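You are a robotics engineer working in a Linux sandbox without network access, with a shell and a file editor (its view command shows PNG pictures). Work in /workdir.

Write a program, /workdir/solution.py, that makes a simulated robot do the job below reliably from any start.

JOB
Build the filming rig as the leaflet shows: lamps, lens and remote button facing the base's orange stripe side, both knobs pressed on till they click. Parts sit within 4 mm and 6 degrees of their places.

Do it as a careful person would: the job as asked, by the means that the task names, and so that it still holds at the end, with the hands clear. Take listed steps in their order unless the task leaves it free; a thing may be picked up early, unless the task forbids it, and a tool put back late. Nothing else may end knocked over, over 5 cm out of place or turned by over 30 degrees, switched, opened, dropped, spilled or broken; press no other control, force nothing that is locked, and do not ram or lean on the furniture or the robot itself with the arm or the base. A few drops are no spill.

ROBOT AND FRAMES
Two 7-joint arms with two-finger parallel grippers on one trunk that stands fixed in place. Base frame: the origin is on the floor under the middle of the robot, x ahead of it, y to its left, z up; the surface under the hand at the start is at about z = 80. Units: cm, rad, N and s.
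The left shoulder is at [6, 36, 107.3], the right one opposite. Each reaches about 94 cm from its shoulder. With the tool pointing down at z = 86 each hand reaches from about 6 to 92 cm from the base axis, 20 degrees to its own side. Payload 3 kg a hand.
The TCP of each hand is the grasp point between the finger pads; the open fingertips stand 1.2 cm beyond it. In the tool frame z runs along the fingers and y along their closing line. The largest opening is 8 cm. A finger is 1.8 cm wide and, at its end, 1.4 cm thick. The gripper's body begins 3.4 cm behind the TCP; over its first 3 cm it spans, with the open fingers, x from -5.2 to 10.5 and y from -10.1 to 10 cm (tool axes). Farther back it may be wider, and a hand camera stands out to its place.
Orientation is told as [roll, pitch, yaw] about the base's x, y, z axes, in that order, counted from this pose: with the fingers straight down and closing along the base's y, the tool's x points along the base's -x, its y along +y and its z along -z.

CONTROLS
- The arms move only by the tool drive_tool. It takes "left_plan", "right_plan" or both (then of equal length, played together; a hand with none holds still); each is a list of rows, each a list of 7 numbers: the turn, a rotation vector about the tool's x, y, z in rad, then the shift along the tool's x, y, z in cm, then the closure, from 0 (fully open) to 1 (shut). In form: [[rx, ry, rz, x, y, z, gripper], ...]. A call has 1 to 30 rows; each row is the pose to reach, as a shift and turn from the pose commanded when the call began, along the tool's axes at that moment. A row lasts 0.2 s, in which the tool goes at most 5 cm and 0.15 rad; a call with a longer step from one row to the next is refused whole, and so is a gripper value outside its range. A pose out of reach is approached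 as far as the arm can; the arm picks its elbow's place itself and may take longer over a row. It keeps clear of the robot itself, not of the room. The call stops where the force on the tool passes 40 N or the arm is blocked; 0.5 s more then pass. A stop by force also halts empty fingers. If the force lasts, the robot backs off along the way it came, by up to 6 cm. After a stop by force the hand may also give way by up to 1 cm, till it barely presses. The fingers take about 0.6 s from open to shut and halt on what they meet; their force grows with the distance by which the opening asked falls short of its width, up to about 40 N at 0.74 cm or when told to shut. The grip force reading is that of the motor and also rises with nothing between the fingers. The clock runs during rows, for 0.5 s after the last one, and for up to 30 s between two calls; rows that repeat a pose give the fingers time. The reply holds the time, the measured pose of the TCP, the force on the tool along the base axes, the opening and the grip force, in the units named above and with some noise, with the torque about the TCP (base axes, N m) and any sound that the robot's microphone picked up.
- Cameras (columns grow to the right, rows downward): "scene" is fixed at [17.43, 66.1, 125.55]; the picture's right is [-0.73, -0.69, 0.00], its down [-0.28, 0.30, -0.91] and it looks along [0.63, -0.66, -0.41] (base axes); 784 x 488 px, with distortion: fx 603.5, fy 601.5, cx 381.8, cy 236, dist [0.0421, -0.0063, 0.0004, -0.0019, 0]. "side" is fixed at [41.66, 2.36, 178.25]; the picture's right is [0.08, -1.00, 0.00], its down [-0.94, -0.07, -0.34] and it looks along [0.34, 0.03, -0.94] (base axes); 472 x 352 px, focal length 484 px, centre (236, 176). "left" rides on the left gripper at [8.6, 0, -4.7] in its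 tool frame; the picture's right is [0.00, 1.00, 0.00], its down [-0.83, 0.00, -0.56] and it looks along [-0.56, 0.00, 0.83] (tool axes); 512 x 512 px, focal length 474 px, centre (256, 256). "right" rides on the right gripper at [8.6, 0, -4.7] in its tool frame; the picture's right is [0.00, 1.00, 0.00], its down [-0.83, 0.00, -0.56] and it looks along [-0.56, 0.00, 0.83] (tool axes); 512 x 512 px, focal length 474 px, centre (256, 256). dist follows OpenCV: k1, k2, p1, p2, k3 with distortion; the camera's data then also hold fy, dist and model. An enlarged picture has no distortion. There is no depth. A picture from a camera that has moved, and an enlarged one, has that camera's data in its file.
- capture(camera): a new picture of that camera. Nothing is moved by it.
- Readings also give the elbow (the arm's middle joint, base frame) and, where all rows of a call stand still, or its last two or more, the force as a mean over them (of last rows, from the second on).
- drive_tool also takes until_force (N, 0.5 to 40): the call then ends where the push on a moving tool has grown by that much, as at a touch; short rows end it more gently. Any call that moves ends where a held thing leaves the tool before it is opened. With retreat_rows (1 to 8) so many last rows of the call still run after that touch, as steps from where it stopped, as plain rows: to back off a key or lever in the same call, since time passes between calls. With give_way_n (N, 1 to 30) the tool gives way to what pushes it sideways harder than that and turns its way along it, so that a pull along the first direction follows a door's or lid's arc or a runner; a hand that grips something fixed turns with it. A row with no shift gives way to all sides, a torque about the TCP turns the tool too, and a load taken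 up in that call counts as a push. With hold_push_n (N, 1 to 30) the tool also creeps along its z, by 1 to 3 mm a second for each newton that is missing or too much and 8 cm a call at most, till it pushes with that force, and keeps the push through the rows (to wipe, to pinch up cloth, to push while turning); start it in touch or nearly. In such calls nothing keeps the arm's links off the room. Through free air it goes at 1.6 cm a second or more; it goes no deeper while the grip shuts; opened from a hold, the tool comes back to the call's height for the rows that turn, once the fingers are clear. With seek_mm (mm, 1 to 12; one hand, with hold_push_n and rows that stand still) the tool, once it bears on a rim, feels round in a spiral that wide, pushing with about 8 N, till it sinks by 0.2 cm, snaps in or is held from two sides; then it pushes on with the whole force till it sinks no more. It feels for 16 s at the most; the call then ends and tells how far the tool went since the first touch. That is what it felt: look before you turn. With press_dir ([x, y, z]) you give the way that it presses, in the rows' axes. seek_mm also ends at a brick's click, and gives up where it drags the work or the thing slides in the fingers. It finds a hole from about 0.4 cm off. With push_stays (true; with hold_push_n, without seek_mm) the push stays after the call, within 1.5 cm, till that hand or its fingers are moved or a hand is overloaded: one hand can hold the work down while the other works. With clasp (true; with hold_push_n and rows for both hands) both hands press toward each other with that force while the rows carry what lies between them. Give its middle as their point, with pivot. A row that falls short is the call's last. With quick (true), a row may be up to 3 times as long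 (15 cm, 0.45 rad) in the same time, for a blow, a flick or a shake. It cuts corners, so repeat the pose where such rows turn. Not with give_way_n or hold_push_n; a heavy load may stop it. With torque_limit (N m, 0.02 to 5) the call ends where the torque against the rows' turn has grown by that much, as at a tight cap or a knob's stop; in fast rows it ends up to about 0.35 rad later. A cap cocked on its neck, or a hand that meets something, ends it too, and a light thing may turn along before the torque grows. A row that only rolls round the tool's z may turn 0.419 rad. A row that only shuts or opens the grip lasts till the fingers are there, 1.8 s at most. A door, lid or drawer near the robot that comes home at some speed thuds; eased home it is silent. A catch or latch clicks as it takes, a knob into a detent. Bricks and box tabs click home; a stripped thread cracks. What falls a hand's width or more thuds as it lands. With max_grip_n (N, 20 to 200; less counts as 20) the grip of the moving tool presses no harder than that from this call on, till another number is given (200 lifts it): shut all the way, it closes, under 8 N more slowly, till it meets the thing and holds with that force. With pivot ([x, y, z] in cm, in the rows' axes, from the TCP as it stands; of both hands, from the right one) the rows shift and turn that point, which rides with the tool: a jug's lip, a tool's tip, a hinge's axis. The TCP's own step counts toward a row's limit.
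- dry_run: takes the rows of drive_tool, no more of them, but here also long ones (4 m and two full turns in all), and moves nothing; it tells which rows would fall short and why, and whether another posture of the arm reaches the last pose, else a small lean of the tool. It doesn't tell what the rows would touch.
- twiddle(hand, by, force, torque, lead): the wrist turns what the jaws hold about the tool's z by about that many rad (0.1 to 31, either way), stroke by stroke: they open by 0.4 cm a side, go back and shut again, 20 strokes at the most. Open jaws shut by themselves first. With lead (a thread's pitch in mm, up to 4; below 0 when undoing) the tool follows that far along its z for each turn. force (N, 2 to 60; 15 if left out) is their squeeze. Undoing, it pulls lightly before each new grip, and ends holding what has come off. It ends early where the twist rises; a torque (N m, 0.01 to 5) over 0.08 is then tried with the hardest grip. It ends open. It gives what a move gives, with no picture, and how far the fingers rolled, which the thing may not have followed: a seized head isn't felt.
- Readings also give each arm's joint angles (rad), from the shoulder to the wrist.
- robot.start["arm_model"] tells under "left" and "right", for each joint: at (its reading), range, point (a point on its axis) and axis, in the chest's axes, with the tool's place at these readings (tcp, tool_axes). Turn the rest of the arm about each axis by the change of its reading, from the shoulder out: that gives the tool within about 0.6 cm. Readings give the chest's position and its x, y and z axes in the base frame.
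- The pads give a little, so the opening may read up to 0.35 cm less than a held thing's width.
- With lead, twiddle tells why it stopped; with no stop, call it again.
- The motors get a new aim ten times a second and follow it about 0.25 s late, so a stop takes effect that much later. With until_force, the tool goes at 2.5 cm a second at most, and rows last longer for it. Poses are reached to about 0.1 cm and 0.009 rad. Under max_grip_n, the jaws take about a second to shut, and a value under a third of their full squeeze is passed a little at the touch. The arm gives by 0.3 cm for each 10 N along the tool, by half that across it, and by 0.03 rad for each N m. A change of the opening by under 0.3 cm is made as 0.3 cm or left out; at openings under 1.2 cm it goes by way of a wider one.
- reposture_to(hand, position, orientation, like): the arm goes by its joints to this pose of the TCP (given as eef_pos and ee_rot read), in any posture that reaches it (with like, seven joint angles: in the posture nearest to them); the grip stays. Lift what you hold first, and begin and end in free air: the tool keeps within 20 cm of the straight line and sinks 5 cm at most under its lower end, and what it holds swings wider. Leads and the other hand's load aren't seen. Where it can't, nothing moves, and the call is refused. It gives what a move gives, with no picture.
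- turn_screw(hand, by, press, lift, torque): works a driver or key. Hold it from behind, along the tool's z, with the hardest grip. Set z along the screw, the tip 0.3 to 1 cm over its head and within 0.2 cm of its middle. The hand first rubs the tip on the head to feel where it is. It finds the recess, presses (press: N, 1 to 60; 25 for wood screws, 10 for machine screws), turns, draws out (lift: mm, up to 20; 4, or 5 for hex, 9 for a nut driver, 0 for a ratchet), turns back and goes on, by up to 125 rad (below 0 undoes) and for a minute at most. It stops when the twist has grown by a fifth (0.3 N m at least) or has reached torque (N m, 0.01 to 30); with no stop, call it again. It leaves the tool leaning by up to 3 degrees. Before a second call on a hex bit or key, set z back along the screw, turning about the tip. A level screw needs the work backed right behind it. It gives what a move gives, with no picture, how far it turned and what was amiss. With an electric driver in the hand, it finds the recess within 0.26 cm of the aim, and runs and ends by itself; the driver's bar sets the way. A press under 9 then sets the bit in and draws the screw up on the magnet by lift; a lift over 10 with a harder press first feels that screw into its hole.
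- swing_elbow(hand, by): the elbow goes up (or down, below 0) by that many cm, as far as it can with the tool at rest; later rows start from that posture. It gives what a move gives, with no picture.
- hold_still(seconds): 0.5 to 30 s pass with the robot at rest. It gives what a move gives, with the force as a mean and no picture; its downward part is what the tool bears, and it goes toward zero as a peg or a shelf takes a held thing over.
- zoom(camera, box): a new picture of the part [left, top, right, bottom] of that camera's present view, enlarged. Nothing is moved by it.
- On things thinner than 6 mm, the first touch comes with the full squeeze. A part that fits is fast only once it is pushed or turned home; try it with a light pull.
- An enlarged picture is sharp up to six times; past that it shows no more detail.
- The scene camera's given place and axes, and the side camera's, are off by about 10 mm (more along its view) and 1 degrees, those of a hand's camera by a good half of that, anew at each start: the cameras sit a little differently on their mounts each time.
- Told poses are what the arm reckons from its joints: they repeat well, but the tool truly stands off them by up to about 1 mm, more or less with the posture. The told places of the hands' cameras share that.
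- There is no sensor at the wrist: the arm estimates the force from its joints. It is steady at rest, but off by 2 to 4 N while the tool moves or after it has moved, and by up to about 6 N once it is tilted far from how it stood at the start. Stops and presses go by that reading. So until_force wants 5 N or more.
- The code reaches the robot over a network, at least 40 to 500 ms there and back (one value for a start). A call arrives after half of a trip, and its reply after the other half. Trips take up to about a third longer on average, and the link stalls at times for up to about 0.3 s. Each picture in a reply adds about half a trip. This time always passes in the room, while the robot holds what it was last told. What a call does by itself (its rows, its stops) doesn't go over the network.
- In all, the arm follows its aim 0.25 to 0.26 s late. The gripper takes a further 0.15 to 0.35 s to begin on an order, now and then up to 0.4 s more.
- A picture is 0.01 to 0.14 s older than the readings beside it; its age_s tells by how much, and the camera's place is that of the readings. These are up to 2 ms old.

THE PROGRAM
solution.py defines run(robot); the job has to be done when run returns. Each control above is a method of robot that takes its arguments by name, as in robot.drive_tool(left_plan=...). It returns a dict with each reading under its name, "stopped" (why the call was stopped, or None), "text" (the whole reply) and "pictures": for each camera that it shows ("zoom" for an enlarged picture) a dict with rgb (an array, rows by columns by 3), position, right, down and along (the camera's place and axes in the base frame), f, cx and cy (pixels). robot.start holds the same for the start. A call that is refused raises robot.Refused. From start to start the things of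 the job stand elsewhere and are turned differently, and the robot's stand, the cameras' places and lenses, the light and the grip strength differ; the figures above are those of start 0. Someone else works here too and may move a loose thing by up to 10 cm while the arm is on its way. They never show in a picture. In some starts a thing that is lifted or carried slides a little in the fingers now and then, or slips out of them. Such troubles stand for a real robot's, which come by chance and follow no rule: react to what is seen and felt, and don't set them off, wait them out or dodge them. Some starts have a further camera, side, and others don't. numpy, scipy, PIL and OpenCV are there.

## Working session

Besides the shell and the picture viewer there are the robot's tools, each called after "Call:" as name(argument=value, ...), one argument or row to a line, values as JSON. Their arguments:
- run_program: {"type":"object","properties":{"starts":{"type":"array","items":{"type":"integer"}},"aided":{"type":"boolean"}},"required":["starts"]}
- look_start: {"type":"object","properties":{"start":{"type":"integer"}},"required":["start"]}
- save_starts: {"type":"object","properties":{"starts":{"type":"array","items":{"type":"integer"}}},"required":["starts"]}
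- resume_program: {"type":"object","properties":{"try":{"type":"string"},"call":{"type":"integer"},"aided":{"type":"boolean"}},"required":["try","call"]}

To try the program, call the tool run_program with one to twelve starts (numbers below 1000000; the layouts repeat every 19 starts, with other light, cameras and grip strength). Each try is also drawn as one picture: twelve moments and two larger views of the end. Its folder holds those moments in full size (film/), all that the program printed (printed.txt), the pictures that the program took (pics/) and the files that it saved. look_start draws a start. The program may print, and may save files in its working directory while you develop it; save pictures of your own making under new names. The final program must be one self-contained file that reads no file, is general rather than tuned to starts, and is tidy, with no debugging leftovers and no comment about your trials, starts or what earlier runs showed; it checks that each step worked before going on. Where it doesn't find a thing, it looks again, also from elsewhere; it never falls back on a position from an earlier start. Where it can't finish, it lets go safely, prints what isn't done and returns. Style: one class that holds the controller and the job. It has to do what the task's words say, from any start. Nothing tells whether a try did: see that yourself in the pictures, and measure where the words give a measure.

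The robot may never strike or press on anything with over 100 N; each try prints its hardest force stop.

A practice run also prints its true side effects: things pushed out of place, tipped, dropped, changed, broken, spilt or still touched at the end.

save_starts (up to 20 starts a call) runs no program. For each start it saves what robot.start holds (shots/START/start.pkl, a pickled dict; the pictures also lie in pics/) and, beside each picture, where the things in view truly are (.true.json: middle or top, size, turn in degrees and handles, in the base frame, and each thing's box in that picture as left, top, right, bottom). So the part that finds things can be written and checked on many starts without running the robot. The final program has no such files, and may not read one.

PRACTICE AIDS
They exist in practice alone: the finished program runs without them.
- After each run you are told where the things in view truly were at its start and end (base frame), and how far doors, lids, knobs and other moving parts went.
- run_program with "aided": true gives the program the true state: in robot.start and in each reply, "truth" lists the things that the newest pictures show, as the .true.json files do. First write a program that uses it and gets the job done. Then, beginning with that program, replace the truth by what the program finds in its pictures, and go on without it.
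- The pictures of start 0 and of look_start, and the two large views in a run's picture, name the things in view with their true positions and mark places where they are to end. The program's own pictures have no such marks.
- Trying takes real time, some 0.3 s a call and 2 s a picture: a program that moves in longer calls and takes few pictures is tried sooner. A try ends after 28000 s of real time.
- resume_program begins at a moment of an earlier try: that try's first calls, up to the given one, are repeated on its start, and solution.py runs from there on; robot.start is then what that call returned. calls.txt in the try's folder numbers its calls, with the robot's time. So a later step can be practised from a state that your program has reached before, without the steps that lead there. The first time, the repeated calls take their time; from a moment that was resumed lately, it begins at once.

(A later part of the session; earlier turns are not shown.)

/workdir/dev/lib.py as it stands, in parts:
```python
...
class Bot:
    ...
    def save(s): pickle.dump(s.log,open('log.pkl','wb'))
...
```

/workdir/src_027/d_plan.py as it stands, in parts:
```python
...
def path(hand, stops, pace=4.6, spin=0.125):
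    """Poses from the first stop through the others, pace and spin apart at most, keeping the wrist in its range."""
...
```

```bash
cd /workdir && sed -n 270,545p src/e_job.py
```

```text
    def in_rack(self, points):
        lowered = points * [1, 1, 0] + (self.floor + 1) * Z
        return np.any([inside(rack, lowered) for rack in self.racks] + [points[..., 0] < 0], 0)

    def support(self, point):
        """The height of the mat or the table under a point."""
        return self.floor if inside(self.mat, point * [1, 1, 0] + (self.floor - 0.25) * Z) else self.floor - 0.5

    def pick_out(self, kind, pictures, least, allowed, lies=ANY_LIE):
        """Gives the lost parts of a kind the best places that the pictures bear out, if of the least quality.

        allowed tells where to search; a lie tells how high over the mat, and in which rests.
        """
        missing = [thing for thing in self.things if thing.kind == kind and thing.lost]
        places = [place for height, rests in lies if missing
                  for place in search(pictures, SHAPES[kind], self.floor + height, self.known(), rests, allowed)]
        for place in sorted(places, key=lambda place: -place.evidence * (1 if abs(place.pose[2, 2]) > 0.9 else 0.6)):
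            place.kind = kind
            self.settle(place)
            if missing and self.could_rest(place) and self.accept(missing[0], place, least):
                missing.pop(0)

    def accept(self, part, place, least):
        """Takes a lost part to be at this place if that is of the least quality, or of more where it failed before."""
        middle = apply(place.pose, part.form.middle)
        disproved = sum(kind == part.kind and norm(middle - spot) < 1.5 for kind, spot in self.mirages)
        if place.quality > least + 0.15 * disproved:
            part.pose, part.cov, part.lost = place.pose, place.cov, False
        return not part.lost

    def could_rest(self, part):
        """Does a part, so placed, lie on the mat or the table or lean on something, and pass through nothing?"""
        middle, solid = apply(part.pose, part.form.middle), self.known(*self.racks * PARTS[part.kind].racked)
        low = middle[2] - self.support(middle) < part.form.half[np.abs(part.pose[2, :3]).argmax()] + 0.8
        return clearance(part.pose[None], part.form, solid + self.room[2:]) > -0.7 and (
            low or clearance(part.pose[None], part.form, self.known() + self.room) < 0.4)

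    def settle(self, part):
        """Where a loose part lies about flat on the mat or table, or stands in a rack, takes it to be exactly so."""
        if PARTS[part.kind].turns == ROUND and norm(part.pose[:2, 2]) > 0.1:
            part.pose = part.pose @ turn(Z * np.arctan2(part.pose[2, 1], part.pose[2, 0]))
        upward, middle = np.abs(part.pose[2, :3]).argmax(), apply(part.pose, part.form.middle)
        racked = PARTS[part.kind].racked and upward == 2 and self.in_rack(middle)
        miss = np.r_[self.support(middle) + 0.4 * racked + part.form.half[upward] - middle[2],
                     np.cross(part.pose[:3, upward], Z)[:2] * np.sign(part.pose[2, upward])]
        slopes = np.array([np.r_[Z, np.cross(middle - part.pose[:3, 3], Z)], np.r_[0 * X, X], np.r_[0 * X, Y]])
        spread = slopes @ part.cov @ slopes.T + np.diag([0.04, *[0.05 if racked else 0.004] * 2]) ** 2
        deviations = np.sqrt(np.diag(spread))
        if abs(miss[0]) < 0.3 + 2 * deviations[0] and norm(miss[1:]) < 0.04 + 3 * norm(deviations[1:]):
            gain = part.cov @ slopes.T @ inverse(spread)
            part.pose, part.cov = nudge(part.pose, gain @ miss), part.cov - gain @ slopes @ part.cov

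    def track(self, picture, thing, *doubts):
        """Brings the poses of a thing and of what it bears up to date, looking wider by each doubt in turn.

        A part that has strayed may also be the other way round. False if it isn't there, None if too little shows.
        """
        def near(pose, cov):
            return observe(picture, thing.form, Record(pose=pose, cov=cov), self.known(thing))

        best = near(thing.pose, doubts[0])
        if not best or best.share < 0.15:
            return None
        for cov in doubts[1:]:
            best = better(best, near(thing.pose, cov)) if best.quality < 0.86 else best
        for pose in best.pose @ turned(thing.form, np.pi) if thing.strayed and best.quality < 0.86 else ():
            best = better(best, near(pose, doubt(0.15, 0.04)))
        if best.quality > 0.38:
            self.carry_along(thing, best.pose @ inverse(thing.pose))
            thing.cov = best.cov
        return bool(best.quality > 0.38)

    def carry_along(self, thing, motion):
        thing.pose = motion @ thing.pose
        for part in self.things:
            if part.step and self.rig.get(part.step.parent) is thing:
                self.carry_along(part, motion)

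    def track_rig(self, picture, parent):
        """Tracks the base, and then the part of the rig that is to bear another."""
        base = self.rig['base']
        seen = self.track(picture, base, doubt(0.08, 0.002), doubt((0.8, 0.8, 0.08), (0.002, 0.002, 0.06)))
        if parent is base:
            return seen
        return self.track(picture, parent, parent.cov + doubt(0.05, 0.012), doubt(0.2, 0.025))

    def track_load(self, picture, hand):
        """Measures how the part sits in the fingers, where it may have slid or swung about their closing line.

        The hand's own camera can't tell how a thin filter has swung, so the other hand looks at that first.
        """
        part, axes, pose = hand.load, np.kron(np.eye(2), picture.tool[:3, :3]), picture.tool @ hand.grip
        doubts = [axes @ doubt((slide, 0.04, slide), (0.015, swing, 0.015), hand.grip[:3, 3]) @ axes.T
                  for slide, swing in ((0.12, 0.03), (0.6, 0.2), (0.6, 0.7))]
        if PARTS[part.kind] is FILTER:
            across, part.pose = self.look_across(hand), pose
            if self.track(across, part, *(cov + doubt(0.12, 0) for cov in doubts)):
                pose, doubts = pose if close(pose, part.pose, 0.45) else part.pose, [part.cov + doubt(0.1, 0.005)]
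        if PARTS[part.kind].squeeze:
            unsquash = np.diag([1, hand.span / (picture.opening + 0.08), 1, 1])
            picture = Record(**{**vars(picture), 'camera': picture.tool @ unsquash @ hand.eye})
        part.pose = pose
        seen = self.track(picture, part, *doubts)
        hand.grip = inverse(picture.tool) @ part.pose
        return seen

    def disprove(self, part):
        part.lost = True
        self.mirages.append((part.kind, apply(part.pose, part.form.middle)))

    def views_of(self, point, distance):
        hand = self.hands[int(point[1] < 0)]
        return [self.view(hand, point, hand.side * yaw, 0, distance) for yaw in (-40, 30)]

    def views_of_rig(self):
        points = apply(self.rig['base'].pose, np.array([[0, 5, 8], [0, -5, 8]]))
        return [self.view(self.working, point, yaw, 0, 36) for point, yaw in zip(points, (-50, 50))]

    def view_changes(self, old):
        return changes(self.look_from(old.hand, old.tool, old.opening), old, self.floor)

    def scan(self, last):
        """Yields a few pictures at a time, the likeliest first, with the least quality that a find in them needs.

        The first show only what has changed since the survey; the later ones show all that is on the table.
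        """
        olds = sorted(self.backdrops, key=lambda old: norm(project(old, last[None])[0][0] - old.lens[:2, 2]))
        spots = [self.mat.pose[:3, 3] + [x, y, 0] for x in (0, -22) for y in (0, 28, -28)]
        for least in (0.45, 0.33):
            for k in range(0, len(olds), 3):
                yield [self.view_changes(old) for old in sorted(olds[k:k + 3], key=lambda old: old.hand.side)], least
            for spot in sorted([last, *spots], key=lambda spot: norm(spot - last)):
                yield self.views_of(spot, 40), least + 0.07

    def find_again(self, part):
        """Looks for a lost part in the rig's seats and then all over the table, and looks closer at what turns up."""
        last, part.strayed = np.r_[apply(part.pose, part.form.middle)[:2], self.floor], True
        if self.find_in_seat(part, self.views_of_rig()):
            return
        for pictures, least in self.scan(last):
            self.pick_out(part.kind, pictures, least, self.in_front)
            if not part.lost:
                lead, part.lost = apply(part.pose, part.form.middle), True
                closer = self.views_of(lead, 34)
                self.pick_out(part.kind, closer + pictures, least - 0.03, lambda points: norm(points - lead) < 4)
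                if not part.lost:
                    return self.check_around(part, closer)
        raise LookupError(f'the {part.kind} is not to be found')

    def find_in_seat(self, part, pictures):
        """Looks whether a lost part sits in or on a free seat that it would fit."""
        pictures, places = [unexplained(picture, self.known()) for picture in pictures], []
        for step in self.open_steps():
            if step.kind.split()[-1] == part.kind.split()[-1] and step.parent in self.rig:
                seat, out = self.rig[step.parent].pose @ step.seat, RANDOM.uniform(0, 1, 3000)
                play = out[:, None] * RANDOM.standard_normal((len(out), 6)) * [0.5, 0.5, 0, 0.1, 0.1, 0.15]
                poses = home_in(pictures, part.form, nudge(raised(seat, out * step.depth), play), stride(part.form), 16)
                places.append(best_of(pictures, part.form, [seat, *poses[:2]], self.known(), np.pi))
        return any(self.accept(part, place, 0.55) for place in sorted(places, key=lambda place: -place.evidence))

    def check_around(self, part, pictures):
        """Looks whether the loose parts near one that fell or was moved are still where they were."""
        for other in self.known(part):
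            if other.kind in PARTS and not other.step and norm(other.pose[:3, 3] - part.pose[:3, 3]) < 12:
                seen = [self.track(picture, other, other.cov + doubt(0.1, 0.02), doubt(0.5, 0.1))
                        for picture in pictures]
                other.lost = seen == [False, False]

    def is_seated(self, part, step):
        seat = self.rig[step.parent].pose @ step.seat
        miss = difference(nearest_alike(part.kind, part.pose, seat), seat)
        return norm(miss[:3]) < 0.55 and norm(miss[3:]) < 0.14

    def inspect(self):
        """Looks at the rig from two sides, and strikes off the steps whose parts are not in their seats."""
        base, pictures = self.rig['base'], self.views_of_rig()
        if not any([self.track_rig(picture, base) for picture in pictures]):
            self.carry_along(base, self.find_base(self.working, pictures).pose @ inverse(base.pose))
        sightings = {step.name: [self.track(picture, self.rig[step.name], doubt(0.1, 0.025), doubt((0.3, 0.3, 1), 0.08))
                                 for picture in pictures] for step in STEPS
                     if step.name in self.rig and not step.clicks and not (step.parent == 'base' and self.bears(step))}
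        for name, seen in reversed(sightings.items()):
            part = self.rig[name]
            if not self.bears(part.step):
                part.lost = False in seen and not any(seen)
                if part.lost or not self.is_seated(part, part.step):
                    part.step = None
                    del self.rig[name]
                elif all(seen):
                    part.strayed = False

    def bears(self, step):
        return any(other.parent == step.name and other.name in self.rig for other in STEPS)

    # ------------------------------------------------------------ planning

    def free_spots(self, part):
        """Spots on the mat and the table, in front of the base, with room for the part."""
        spots = apply(self.mat.pose, np.array([[x, y, 0] for y in (0, 11, -11, 22, -22) for x in (-9.5, -20)]))
        room = boxes((*[norm(part.form.half[:2])] * 2, (0, 9)))
        spots = spots[np.argsort(clearance(shift(spots), room, self.known(part)) < 1, kind='stable')[:6]]
        return [np.r_[spot[:2], self.support(spot)] for spot in spots]

    def stations(self, part, step):
        """Where a part can be put down to be taken anew: each a joint or None, the part's poses there, and a cost.

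        A round part that lies on its side may be put down aslant, to tip onto its foot by itself.
        """
        form, turns = part.form, PARTS[part.kind].turns
        upright = (part.pose @ symmetries(part.kind))[:, 2, 2].max()
        rests = RESTS[[0, 3, 5] + [1] * (turns < 3) + [2, 4] * (turns < 2)]
        aslant = turn([0.45 * np.arctan(form.half[0] / form.half[2]) * Y])[:int(turns == ROUND and upright < 0.5)]
        for rest in (*rests[rests[:, 2, 2] > upright - 0.8], *aslant):
            halves = np.abs(rest[:3, :3]) @ form.half
            yaws = turn(np.outer(np.arange(0, 6.28 / turns if abs(rest[2, 2]) > 0.999 else 6.28, np.pi / 4), Z))
            spots = shift(np.array(self.free_spots(part)) + halves[2] * Z)
            poses = (spots[:, None] @ yaws @ rest @ shift(-form.middle)).reshape(-1, 4, 4)
            if halves[2] < 8 * halves[:2].min():
                free = clearance(poses, form, self.known(part)) > 0.5
                yield None, poses[free], 1 + 0.05 * (halves[2] / halves.min()) ** 2
        for other in STEPS:
            if PARTS[other.kind] is PARTS[step.kind] and other.kind != step.kind and other.name not in self.rig:
                yield other, (self.rig[other.parent].pose @ other.seat)[None], 2

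    def rise(self, part):
        """How far a part has to be lifted to be clear of its rack or seat."""
        heights = np.arange(2.5, 7.1, 0.5)
        return heights[np.argmax(clearance(raised(part.pose, heights), part.form, self.known(part)) > 0.3)]

    def options(self, part, step, ways):
        """The moves that bring a part toward its seat, directly or by way of a station, with their total costs."""
        alike, usual, obstacles = symmetries(part.kind), list(grasps(part.kind)), self.known(part) + self.room
        yaws, seat, holder = alike[:PARTS[part.kind].turns], self.rig[step.parent].pose @ step.seat, self.working

        def effort(poses, copies, way, wanted, rise, lean_cost):
            places, wanted = (poses[:, None] @ copies).reshape(-1, 4, 4), np.broadcast_to(wanted, (2, len(way.poses)))
            costs = efforts(self.hands, places, way, wanted, obstacles, rise, lean_cost)
            return costs.reshape(2, len(poses), len(copies), len(way.poses))

        def putting(joint, poses, way, wanted):
            if not joint:
                return effort(poses, yaws, way, wanted, 2.5, 2)
            unsighted = np.maximum(way.poses[:, 2, :3] @ holder.eye[:3, 2] + 0.4, 0)
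            return effort(poses, yaws, way, wanted, joint.rise, 5) + 15 * unsighted

        def moves(joint, poses, onward):
            for way, take in takes:
                put = putting(joint, poses, way, np.isfinite(take).any(1)) + np.reshape(onward, (-1, 1, 1))
                totals = take.min(1) + put.min((1, 2))
                for h, g in np.argwhere(np.isfinite(totals)):
                    spot, yaw = divmod(put[h, ..., g].argmin(), len(yaws))
                    yield Record(hand=self.hands[h], part=part, joint=joint, width=way.width, grasp=way.poses[g],
                                 alike=alike[take[h, :, g].argmin()], place=poses[spot] @ yaws[yaw], cost=totals[h, g])

        if holder.load is part:
            takes = [(Record(width=holder.span, poses=inverse(holder.grip)[None]),
                      np.array([[[0 if hand is holder else np.inf]] for hand in self.hands]))]
        else:
            takes = [(way, effort(part.pose[None], alike, way, True, self.rise(part), 2)[:, 0] + way.costs)
                     for way in ways if len(way.poses)]
        takes = [(way, take) for way, take in takes if np.isfinite(take).any()]
        found = list(moves(step, seat[None], 0))
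        if takes and min((move.cost for move in found), default=9) > 3:
            fits = [putting(step, seat[None], way, True).min((1, 2)) + way.costs for way in usual]
            for joint, poses, cost in self.stations(part, step):
                if len(poses):
                    onward = [(effort(poses, alike, way, np.isfinite(fit), 2.5, 2) + fit[:, None, None]).min((0, 2, 3))
                              for way, fit in zip(usual, fits)]
                    found += moves(joint, poses, cost + np.minimum(np.min(onward, 0), 25 - 5 * poses[:, 2, 2]))
        return found

    def moves_for(self, parts, step):
        """The moves for these parts, cheapest first; odd grasps are tried where the usual ones serve badly."""
        moves = []
        for ways in (grasps, odd_grasps):
            if all(move.cost > 10 for move in moves):
```

```bash
cd /workdir && sed -n 175,300p runs/027_start178/calls.txt | awk '{printf "%s:%s:%s  ", $1,$2,substr($4,1,6)} END{print ""}'; ls runs/027_start178/pics | sed -n 110,190p | tr '\n' ' '; cat src/d_plan.py
```

```text
175:331.3:drive_  176:333.0:drive_  177:333.9:drive_  178:336.9:drive_  179:337.0:zoom  180:340.8:drive_  181:340.9:zoom  182:346.2:drive_  183:347.2:drive_  184:348.9:drive_  185:349.0:zoom  186:361.2:drive_  187:361.2:dry_ru  188:363.7:drive_  189:363.8:zoom  190:365.2:drive_  191:366.9:drive_  192:368.6:drive_  193:369.5:drive_  194:373.2:drive_  195:373.2:zoom  196:377.2:drive_  197:377.3:zoom  198:383.0:drive_  199:384.1:drive_  200:385.9:drive_  201:385.9:zoom  202:416.0:dry_ru  203:421.5:drive_  204:421.6:zoom  205:423.2:drive_  206:425.0:drive_  207:426.1:drive_  208:427.1:drive_  209:431.9:drive_  210:433.2:drive_  211:433.3:zoom  212:434.8:drive_  213:437.1:drive_  214:438.3:drive_  215:440.0:drive_  216:440.1:zoom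  217:470.1:dry_ru  218:473.7:drive_  219:473.7:zoom  220:475.1:drive_  221:476.9:drive_  222:478.0:drive_  223:479.0:drive_  224:483.3:drive_  225:483.3:zoom  226:485.2:drive_  227:487.5:drive_  228:488.5:drive_  229:490.2:drive_  230:490.3:zoom  231:494.1:drive_  232:494.1:dry_ru  233:498.5:drive_  234:498.5:zoom  235:500.1:drive_  236:501.9:drive_  237:503.1:drive_  238:504.0:drive_  239:509.0:drive_  240:509.0:zoom  241:513.2:drive_  242:513.3:zoom  243:517.3:dry_ru  244:523.3:drive_  245:523.4:zoom  246:525.2:drive_  247:527.6:drive_  248:528.8:drive_  249:530.6:drive_  250:530.6:zoom  251:531.9:dry_ru  252:533.8:drive_  253:533.9:zoom  254:537.2:drive_  255:537.2:zoom  256:541.4:drive_  257:541.5:zoom  258:546.1:drive_  259:548.8:drive_  260:548.9:zoom  261:551.7:drive_  262:554.8:drive_  263:554.8:zoom  264:558.3:drive_  265:558.3:zoom  266:573.8:drive_  267:576.7:drive_  268:576.7:zoom  269:580.1:drive_  270:580.3:zoom  271:609.1:drive_  272:609.1:dry_ru  273:613.3:drive_  274:613.3:zoom  275:614.9:drive_  276:616.8:drive_  277:619.1:drive_  278:621.9:drive_  279:622.0:zoom  280:626.3:drive_  281:626.3:zoom  282:644.7:drive_  283:646.3:repost  284:646.3:dry_ru  285:650.7:drive_  286:650.7:zoom  287:653.0:drive_  288:654.8:drive_  289:657.2:drive_  290:662.0:drive_  291:663.5:drive_  292:663.6:zoom  293:667.9:drive_  294:668.0:zoom  295:700.0:drive_  296:700.0:dry_ru  297:704.2:drive_  298:704.2:zoom  299:705.9:drive_  300:707.8:drive_  
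213_zoom.png 217_zoom.json 217_zoom.png 222_zoom.json 222_zoom.png 228_zoom.json 228_zoom.png 230_zoom.json 230_zoom.png 235_zoom.json 235_zoom.png 239_zoom.json 239_zoom.png 246_zoom.json 246_zoom.png 252_zoom.json 252_zoom.png 256_zoom.json 256_zoom.png 262_zoom.json 262_zoom.png 267_zoom.json 267_zoom.png 272_zoom.json 272_zoom.png 278_zoom.json 278_zoom.png 280_zoom.json 280_zoom.png 283_zoom.json 283_zoom.png 289_zoom.json 289_zoom.png 292_zoom.json 292_zoom.png 294_zoom.json 294_zoom.png 296_zoom.json 296_zoom.png 299_zoom.json 299_zoom.png 303_zoom.json 303_zoom.png 305_zoom.json 305_zoom.png 308_zoom.json 308_zoom.png 310_zoom.json 310_zoom.png 315_zoom.json 315_zoom.png 320_zoom.json 320_zoom.png 322_zoom.json 322_zoom.png 328_zoom.json 328_zoom.png 334_zoom.json 334_zoom.png 336_zoom.json 336_zoom.png 341_zoom.json 341_zoom.png 346_zoom.json 346_zoom.png 348_zoom.json 348_zoom.png 354_zoom.json 354_zoom.png 360_zoom.json 360_zoom.png 362_zoom.json 362_zoom.png 367_zoom.json 367_zoom.png 372_zoom.json 372_zoom.png 374_zoom.json 374_zoom.png 380_zoom.json 380_zoom.png # ---------------------------------------------------------------- the parts' handling and the leaflet's steps

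def handling(turns, *grips, racked=False, either_end=False, squeeze=None):
    """turns: in how many yaws the part is the same. A grip is (closing axis, width, offsets across, heights)."""
    return Record(turns=turns, grips=grips, racked=racked, either_end=either_end, squeeze=squeeze)


ROUND = 12
FILTER = handling(2, (X, 0.3, (0, 0.8, -0.8), (7.9, 7.5)), (Y, 2.4, (0, 0.3, -0.3, 1.13, -1.13), (7.2, 7.5, 6.8)),
                  racked=True)
PARTS = {
    'battery': handling(2, (Y, 3.8, (0.35, -0.35, 0.7, -0.7), (4.3, 4.6)), (X, 1.6, (0,), (4.2,))),
    'knob': handling(ROUND, (Y, 1.8, (0, 0.62, -0.62), (1.45, 1.7, 0.9))),
    'windshield': handling(ROUND, (Y, 3.4, (0,), (3.3,)), squeeze=0.52),
    'blue filter': FILTER,
    'orange filter': FILTER,
    'lamp': handling(1, (Y, 5.6, (0,), (5,)), (X, 2.6, (0, 1.2, -1.2), (5, 5.8))),
    'cradle': handling(2, (Y, 6.2, (0,), (3, 3.4, 3.8)), (X, 3.6, (0, 1.5, -1.5), (3, 3.4, 3.8))),
    'camera': handling(1, (Y, 5.38, (0, 0.3, -0.3), (3.4,)), (X, 2.78, (-1.55,), (3.7,))),
    'long post': handling(4, (Y, 1.58, (0, 0.7, -0.7), (9.3,)), racked=True, either_end=True),
    'short post': handling(4, (Y, 1.58, (0, 0.7, -0.7), (5.9, 6.6)), racked=True, either_end=True),
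    'remote': handling(1, (Y, 3, (0, 0.88, -0.88), (4.2,)), racked=True),
    'microphone': handling(ROUND, (Y, 1.8, (0, 0.62, -0.62), (5.9,)), racked=True),
}


def joint(name, kind, parent, seat, depth, rise=0, aside=0, clicks=False):
    """A part's seat is its origin in its parent's frame, and depth is how far it slides in.

    Where it has to pass down beside the parent, it does so from rise over its seat, and so far aside along x.
    """
    return Record(name=name, kind=kind, parent=parent, seat=shift(seat), depth=depth, rise=rise or depth + 1,
                  aside=aside, clicks=clicks)


STEPS = [
    joint('microphone', 'microphone', 'base', (-2.6, 5.6, 1.6), 2),
    joint('remote', 'remote', 'base', (-2.6, -5.6, 1.6), 1.6),
    joint('windshield', 'windshield', 'microphone', (0, 0, 4.5), 2.8),
    joint('right post', 'long post', 'base', (1.8, -11, 1.6), 2.4),
    joint('short post', 'short post', 'base', (1.8, 0, 1.6), 2.4),
    joint('left post', 'long post', 'base', (1.8, 11, 1.6), 2.4),
    joint('cradle', 'cradle', 'short post', (0, 0, 5.2), 1.8),
    joint('camera', 'camera', 'cradle', (0, 0, 2.27), 1.23),
    joint('right lamp', 'lamp', 'right post', (0, 0, 8.8), 2.2),
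    joint('left lamp', 'lamp', 'left post', (0, 0, 8.8), 2.2),
    joint('right battery', 'battery', 'right lamp', (2.165, 0, 0.4), 2.4, rise=6.5, aside=0.5),
    joint('left battery', 'battery', 'left lamp', (2.165, 0, 0.4), 2.4, rise=6.5, aside=0.5),
    joint('orange filter', 'orange filter', 'left lamp', (-1.53, 0, 0.38), 5.8),
    joint('blue filter', 'blue filter', 'right lamp', (-1.53, 0, 0.38), 5.8),
    joint('right knob', 'knob', 'right lamp', (0.1, 0, 6.2), 0.8, clicks=True),
    joint('left knob', 'knob', 'left lamp', (0.1, 0, 6.2), 0.8, clicks=True),
]


# ---------------------------------------------------------------- reach and clearance

DOWN = frame(np.diag([-1, 1, -1]))
UPPER_ARM, FOREARM = 32.65, 39.25
SLACK = np.repeat([0.06, 0.005], 3)
LEANS = np.radians([0, 7, 15, 24, 34, 45, 56, 66, 78, 90, 112, 124, 135, 146, 180])
LEANS = np.r_[LEANS, -LEANS[1:-1]]


def surroundings(mat):
    """The table under the mat, the leaflet that leans behind it, and the wall."""
    return [Record(form=boxes(spans), pose=mat @ pose) for pose, spans in (
        (np.eye(4), (80, 120, (-9, -0.5))), (shift(17 * X) @ turn(0.4 * Y), ((0, 9), 28, (0, 32))),
        (shift(27 * X), ((0, 9), 120, (0, 90))))]


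def clearance(poses, form, things, enough=2.5):
    """For each pose of a form, its least gap to the things, up to enough; not above 0 where they collide."""
    def near(offsets, spans):
        return np.nonzero((np.abs(offsets) - spans).max(-1) < enough)

    gaps, rotations, mine = np.full(len(poses), enough), poses[:, :3, :3], form.solids
    centres, spans = apply(poses, mine[:, :3]), mine[:, 3:] @ np.abs(rotations).transpose(0, 2, 1)
    for thing in things:
        theirs, their_axes = thing.form.solids, thing.pose[:3, :3]
        which, box = near(centres - apply(thing.pose, thing.form.middle), spans + np.abs(their_axes) @ thing.form.half)
        offsets = apply(inverse(thing.pose), centres[which, box])[:, None] - theirs[:, :3]
        own = rotations[which].transpose(0, 2, 1) @ their_axes
        pair, other = near(offsets, mine[box, None, 3:] @ np.abs(own) + theirs[:, 3:])
        own = own[pair]
        axes = np.concatenate([own, 0 * own + np.eye(3), *(unit(np.cross(own, axis) + 1e-6) for axis in (X, Y, Z))], 1)
        apart = (np.abs(axes @ offsets[pair, other, :, None]) - np.abs(axes) @ theirs[other, 3:, None]
                 - np.abs(axes @ own.transpose(0, 2, 1)) @ mine[box[pair], 3:, None])
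        np.minimum.at(gaps, which[pair], apart.max((1, 2), initial=-9))
    return gaps


def to_wrist(hand, tools):
    """The way from the shoulder to the wrist joint, which stands 20.7 behind the TCP and 8.8 off the tool's axis."""
    approach = tools[..., :3, 2]
    way = tools[..., :3, 3] - 20.7 * approach - hand.shoulder
    return way - 8.8 * unit(way - dot(way, approach)[..., None] * approach)


def spare_reach(hand, tools):
    """How much farther the arm could stretch at these poses of the tool."""
    return UPPER_ARM + FOREARM - norm(to_wrist(hand, tools))


def elbow_room(hand, tools):
    """How near the elbow may come to the trunk's axis; it swings to the side that the tool points away from."""
    way, pull = to_wrist(hand, tools), 0.2 * Z - tools[..., :3, 2]
    cos = np.clip((dot(way, way) + UPPER_ARM ** 2 - FOREARM ** 2) / (2 * UPPER_ARM * norm(way)), -1, 1)[..., None]
    upper_arm = cos * unit(way) + np.sqrt(1 - cos ** 2) * unit(np.cross(way, np.cross(pull, way)))
    return norm((hand.shoulder + UPPER_ARM * upper_arm)[..., :2])


def within_reach(hand, tools, spare=0.8):
    """The poses, drawn toward the shoulder as far as is needed."""
    for _ in range(3):
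        inward = unit((hand.shoulder - tools[..., :3, 3]) * [1, 1, 0])
        tools = shift(inward * np.maximum(spare - spare_reach(hand, tools), 0)[..., None]) @ tools
    return tools


def bearing(hand, tools):
    """The tool's lean from straight down (a rotation vector), its yaw, and how far that is from mid wrist range."""
    approach, outward = tools[..., :3, 2], tools[..., :3, 3] - 20.7 * tools[..., :3, 2] - hand.shoulder
    lean = tipping(-Z, approach)
    upright = turn(-lean) @ tools
    middle = np.arctan2(outward[..., 1], outward[..., 0]) - hand.side * np.pi / 4
    wound = (np.arctan2(-upright[..., 1, 0], -upright[..., 0, 0]) - middle + np.pi) % (2 * np.pi) - np.pi
    return lean, middle + wound, wound


def path(hand, stops, pace=4.6, spin=0.125):
    """Poses from the first stop through the others, pace and spin apart at most, keeping the wrist in its range."""
    lean, yaw, _ = bearing(hand, np.array(stops))
    knots = np.c_[np.array(stops)[:, :3, 3], lean, yaw]
    legs = np.diff(knots, axis=0)
    turns = np.hypot(norm(legs[:, 3:6]), legs[:, 6]) + norm(legs[:, 3:6]) * np.minimum(np.abs(legs[:, 6]), 0.3)
    counts = np.ceil(np.maximum(norm(legs[:, :3]) / pace, turns / spin) + 1e-6).astype(int)
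    rows = np.concatenate([np.linspace(a, b, n + 1)[1:] for a, b, n in zip(knots, knots[1:], counts)])
    return shift(rows[:, :3]) @ turn(rows[:, 3:6]) @ turn(np.outer(rows[:, 6], Z)) @ DOWN


def raised(pose, height):
    return shift(np.multiply.outer(height, Z)) @ pose


def levelled(part, spot):
    """The pose of a part that has come to rest over this spot, on the face that is lowest now."""
    upward = np.abs(part.pose[2, :3]).argmax()
    pose = turn(tipping(part.pose[:3, upward] * np.sign(part.pose[2, upward]), Z)) @ part.pose
    return shift(spot + part.form.half[upward] * Z - apply(pose, part.form.middle)) @ pose


def symmetries(kind):
    yaws = turn(np.outer(np.arange(PARTS[kind].turns) * 2 * np.pi / PARTS[kind].turns, Z))
    middle = SHAPES[kind].middle
    over = shift(middle) @ turn(np.pi * X) @ shift(-middle)
    return np.r_[yaws, over @ yaws] if PARTS[kind].either_end else yaws


def nearest_alike(kind, pose, wanted):
    """The same part in the same place, its frame turned as near to wanted as its symmetry allows."""
    if PARTS[kind].turns == ROUND:
        across = inverse(pose) @ wanted
        return pose @ turn(Z * np.arctan2(across[1, 0] - across[0, 1], across[0, 0] + across[1, 1]))
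    alike = pose @ symmetries(kind)
    return alike[norm(difference(alike, wanted)[:, 3:]).argmin()]


def way_to_hold(kind, axis, width, poses, costs):
    """Keeps those poses of the tool, in the part's frame, at which the pads bear on the part and nothing else does."""
    part = Record(form=SHAPES[kind], pose=np.eye(4))
    pads = apply(poses, np.array([[x, 0, z] for x in (-0.5, 0, 0.5) for z in (-0.3, 0.2, 0.7, 1.1)]))
    bearing_on = (inside(part, pads + (width / 2 - 0.1) * axis) & inside(part, pads - (width / 2 - 0.1) * axis)).sum(1)
    fits = (clearance(poses, hand_form(width + 0.4, width + 1), [part]) > 0.1) & (bearing_on > 1)
    return Record(width=width, poses=poses[fits], costs=(costs + 2 / (bearing_on + 0.1))[fits])


def grasps(kind):
    """The usual ways to hold a part: for each grip its width, and the tool's poses on the part with their costs."""
    for rank, (axis, width, offsets, heights) in enumerate(PARTS[kind].grips):
        poses, costs = [], []
        for offset, height, lean, closing in itertools.product(offsets, heights, LEANS, (axis, -axis)):
            level = height if abs(lean) < 1.6 else 2 * SHAPES[kind].middle[2] - height
            poses.append(shift(offset * np.cross(axis, Z) + level * Z) @ turn(lean * axis)
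                         @ frame(np.c_[np.cross(Z, closing), closing, -Z]))
            costs.append(0.4 * rank + 0.6 * abs(offset) + 0.6 * abs(height - heights[0]))
        yield way_to_hold(kind, axis, width, np.array(poses), costs)


def odd_grasps(kind):
    """Ways to hold a part anywhere and from any side, for when it lies where the usual ones fail."""
    form, turns = SHAPES[kind], PARTS[kind].turns
    ends = [turn(roll * Z) @ shift(-back * Z) for roll in (0, np.pi) for back in (0, 0.6 if turns == ROUND else 0.9)]
    for (middle, half), k in itertools.product(form.solids[:2].reshape(-1, 2, 3), range(turns > 2, 3)):
        across, axis, approach = np.roll(np.eye(3), 1 - k, 0)
        reach = np.maximum(half - 0.4, 0) * (1 - axis) * (Z if turns == ROUND else 1)
        points = middle + list(itertools.product(*(np.linspace(-r, r, 1 + 2 * int(r / 2 + 0.9)) for r in reach)))
        spins = turn(np.outer(np.arange(24) * np.pi / 12, axis)) @ frame(np.c_[across, axis, approach])
        poses = (shift(points)[:, None, None] @ spins[:, None] @ ends).reshape(-1, 4, 4)
        if half.min() > 0.1 and half[k] < 3.3:
            yield way_to_hold(kind, axis, 2 * half[k], poses, 2 + 0.3 * norm(poses[:, :3, 3] - form.middle))


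def efforts(hands, places, way, wanted, obstacles, rise, lean_cost):
    """The cost, by hand, place and grasp, of holding a part there and of lifting it by rise; infinite if it can't.

    wanted tells, by hand and grasp, which are worth the reckoning.
    """
    chosen = wanted.any(0)
    tools = (places[:, None] @ way.poses[chosen]).reshape(-1, 4, 4)
    costs = np.zeros((len(hands), len(tools)))
    for cost, hand, worth in zip(costs, hands, np.tile(wanted[:, chosen], len(places))):
        spare = np.minimum(spare_reach(hand, tools), spare_reach(hand, raised(tools, rise)))
        lean, _, wound = bearing(hand, tools)
        to_other_hand = norm(tools[:, :2, 3] - hand.home[:2, 3] * [1, -1])
        cost += lean_cost * dot(lean, lean) + (wound / 2.3) ** 8 + 0.1 * np.abs(wound - hand.side * np.pi / 4)
        cost += 0.7 * np.exp(np.minimum(1 - spare, 5)) + 2 * sum(close(tools, pose, 1.5) for pose in hand.failures)
        cost += 0.5 * np.maximum(13 - elbow_room(hand, tools), 0) + 0.4 * np.maximum(28 - to_other_hand, 0)
        cost[(spare < 0.4) | (norm(lean) > 1.65) | (np.abs(wound) > 2.7) | ~worth] = np.inf
    gaps, form = np.where(np.isfinite(costs).any(0), 1.5, -1), hand_form(way.width, way.width + 1.2)
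    for swept in (tools, tools @ shift(-2 * Z), tools @ shift(-4.5 * Z), raised(tools, rise)):
        able = gaps > -0.15
        gaps[able] = np.minimum(gaps[able], clearance(swept[able], form, obstacles, 1.5))
    totals = np.full((len(hands), len(places), len(chosen)), np.inf)
    costs += np.where(gaps > -0.15, 0.2 / np.maximum(gaps, 0.1) + 50 * np.maximum(0.11 - gaps, 0), np.inf)
    totals[..., chosen] = costs.reshape(len(hands), len(places), -1)
    return totals
```

```bash
cd /workdir && python3 - <<'E'
from PIL import Image, ImageDraw
import glob,os,json
fs=sorted(glob.glob('runs/027_start178/pics/*_zoom.png'))
ids=[int(os.path.basename(f)[:3]) for f in fs]
print(ids)
sel=[f for f,i in zip(fs,ids) if 200<=i<=380]
print(len(sel))
W=8
im=Image.new('RGB',(W*240,((len(sel)+W-1)//W)*240))
for k,f in enumerate(sel):
    a=Image.open(f).convert('RGB').resize((240,240)); ImageDraw.Draw(a).text((3,3),os.path.basename(f),fill=(255,255,0))
    im.paste(a,((k%W)*240,(k//W)*240))
im.save('/tmp/m178.png')
print(open(sel[0].replace('.png','.json')).read())
E
```

```text
[3, 6, 9, 11, 14, 16, 20, 22, 25, 27, 30, 32, 38, 45, 48, 53, 58, 65, 68, 72, 76, 83, 86, 91, 94, 101, 104, 108, 113, 120, 122, 127, 130, 137, 139, 143, 147, 155, 157, 162, 167, 174, 176, 181, 184, 192, 194, 198, 204, 210, 213, 217, 222, 228, 230, 235, 239, 246, 252, 256, 262, 267, 272, 278, 280, 283, 289, 292, 294, 296, 299, 303, 305, 308, 310, 315, 320, 322, 328, 334, 336, 341, 346, 348, 354, 360, 362, 367, 372, 374, 380, 386, 389, 394, 399, 401, 407, 413, 416, 421, 426, 428, 434, 441, 443, 448, 453, 455, 460, 467, 470, 474, 479, 482, 487, 493, 496, 501, 506, 508, 513, 520, 523, 527, 532, 534, 540, 546, 549, 553, 558, 560, 566, 572, 574, 577, 583, 588, 594, 599, 601, 606, 614, 616, 618, 621, 623, 625, 629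, 632, 634, 637, 643, 649, 652, 658, 663, 668, 674, 676, 680, 682, 685, 688, 694, 696, 699, 701, 706, 709, 711, 714, 720, 722, 725, 727, 733, 736, 738, 741, 747, 749, 755, 760, 766, 768, 774, 776, 778]
43
{"position": [58.64, 18.9, 97.16], "right": [-0.0007, 1.0, 0.0039], "down": [0.827, -0.0017, 0.5622], "along": [0.5622, 0.0036, -0.827], "f": 473.9, "cx": 256.0, "cy": 256.0, "age_s": 0.03}
```

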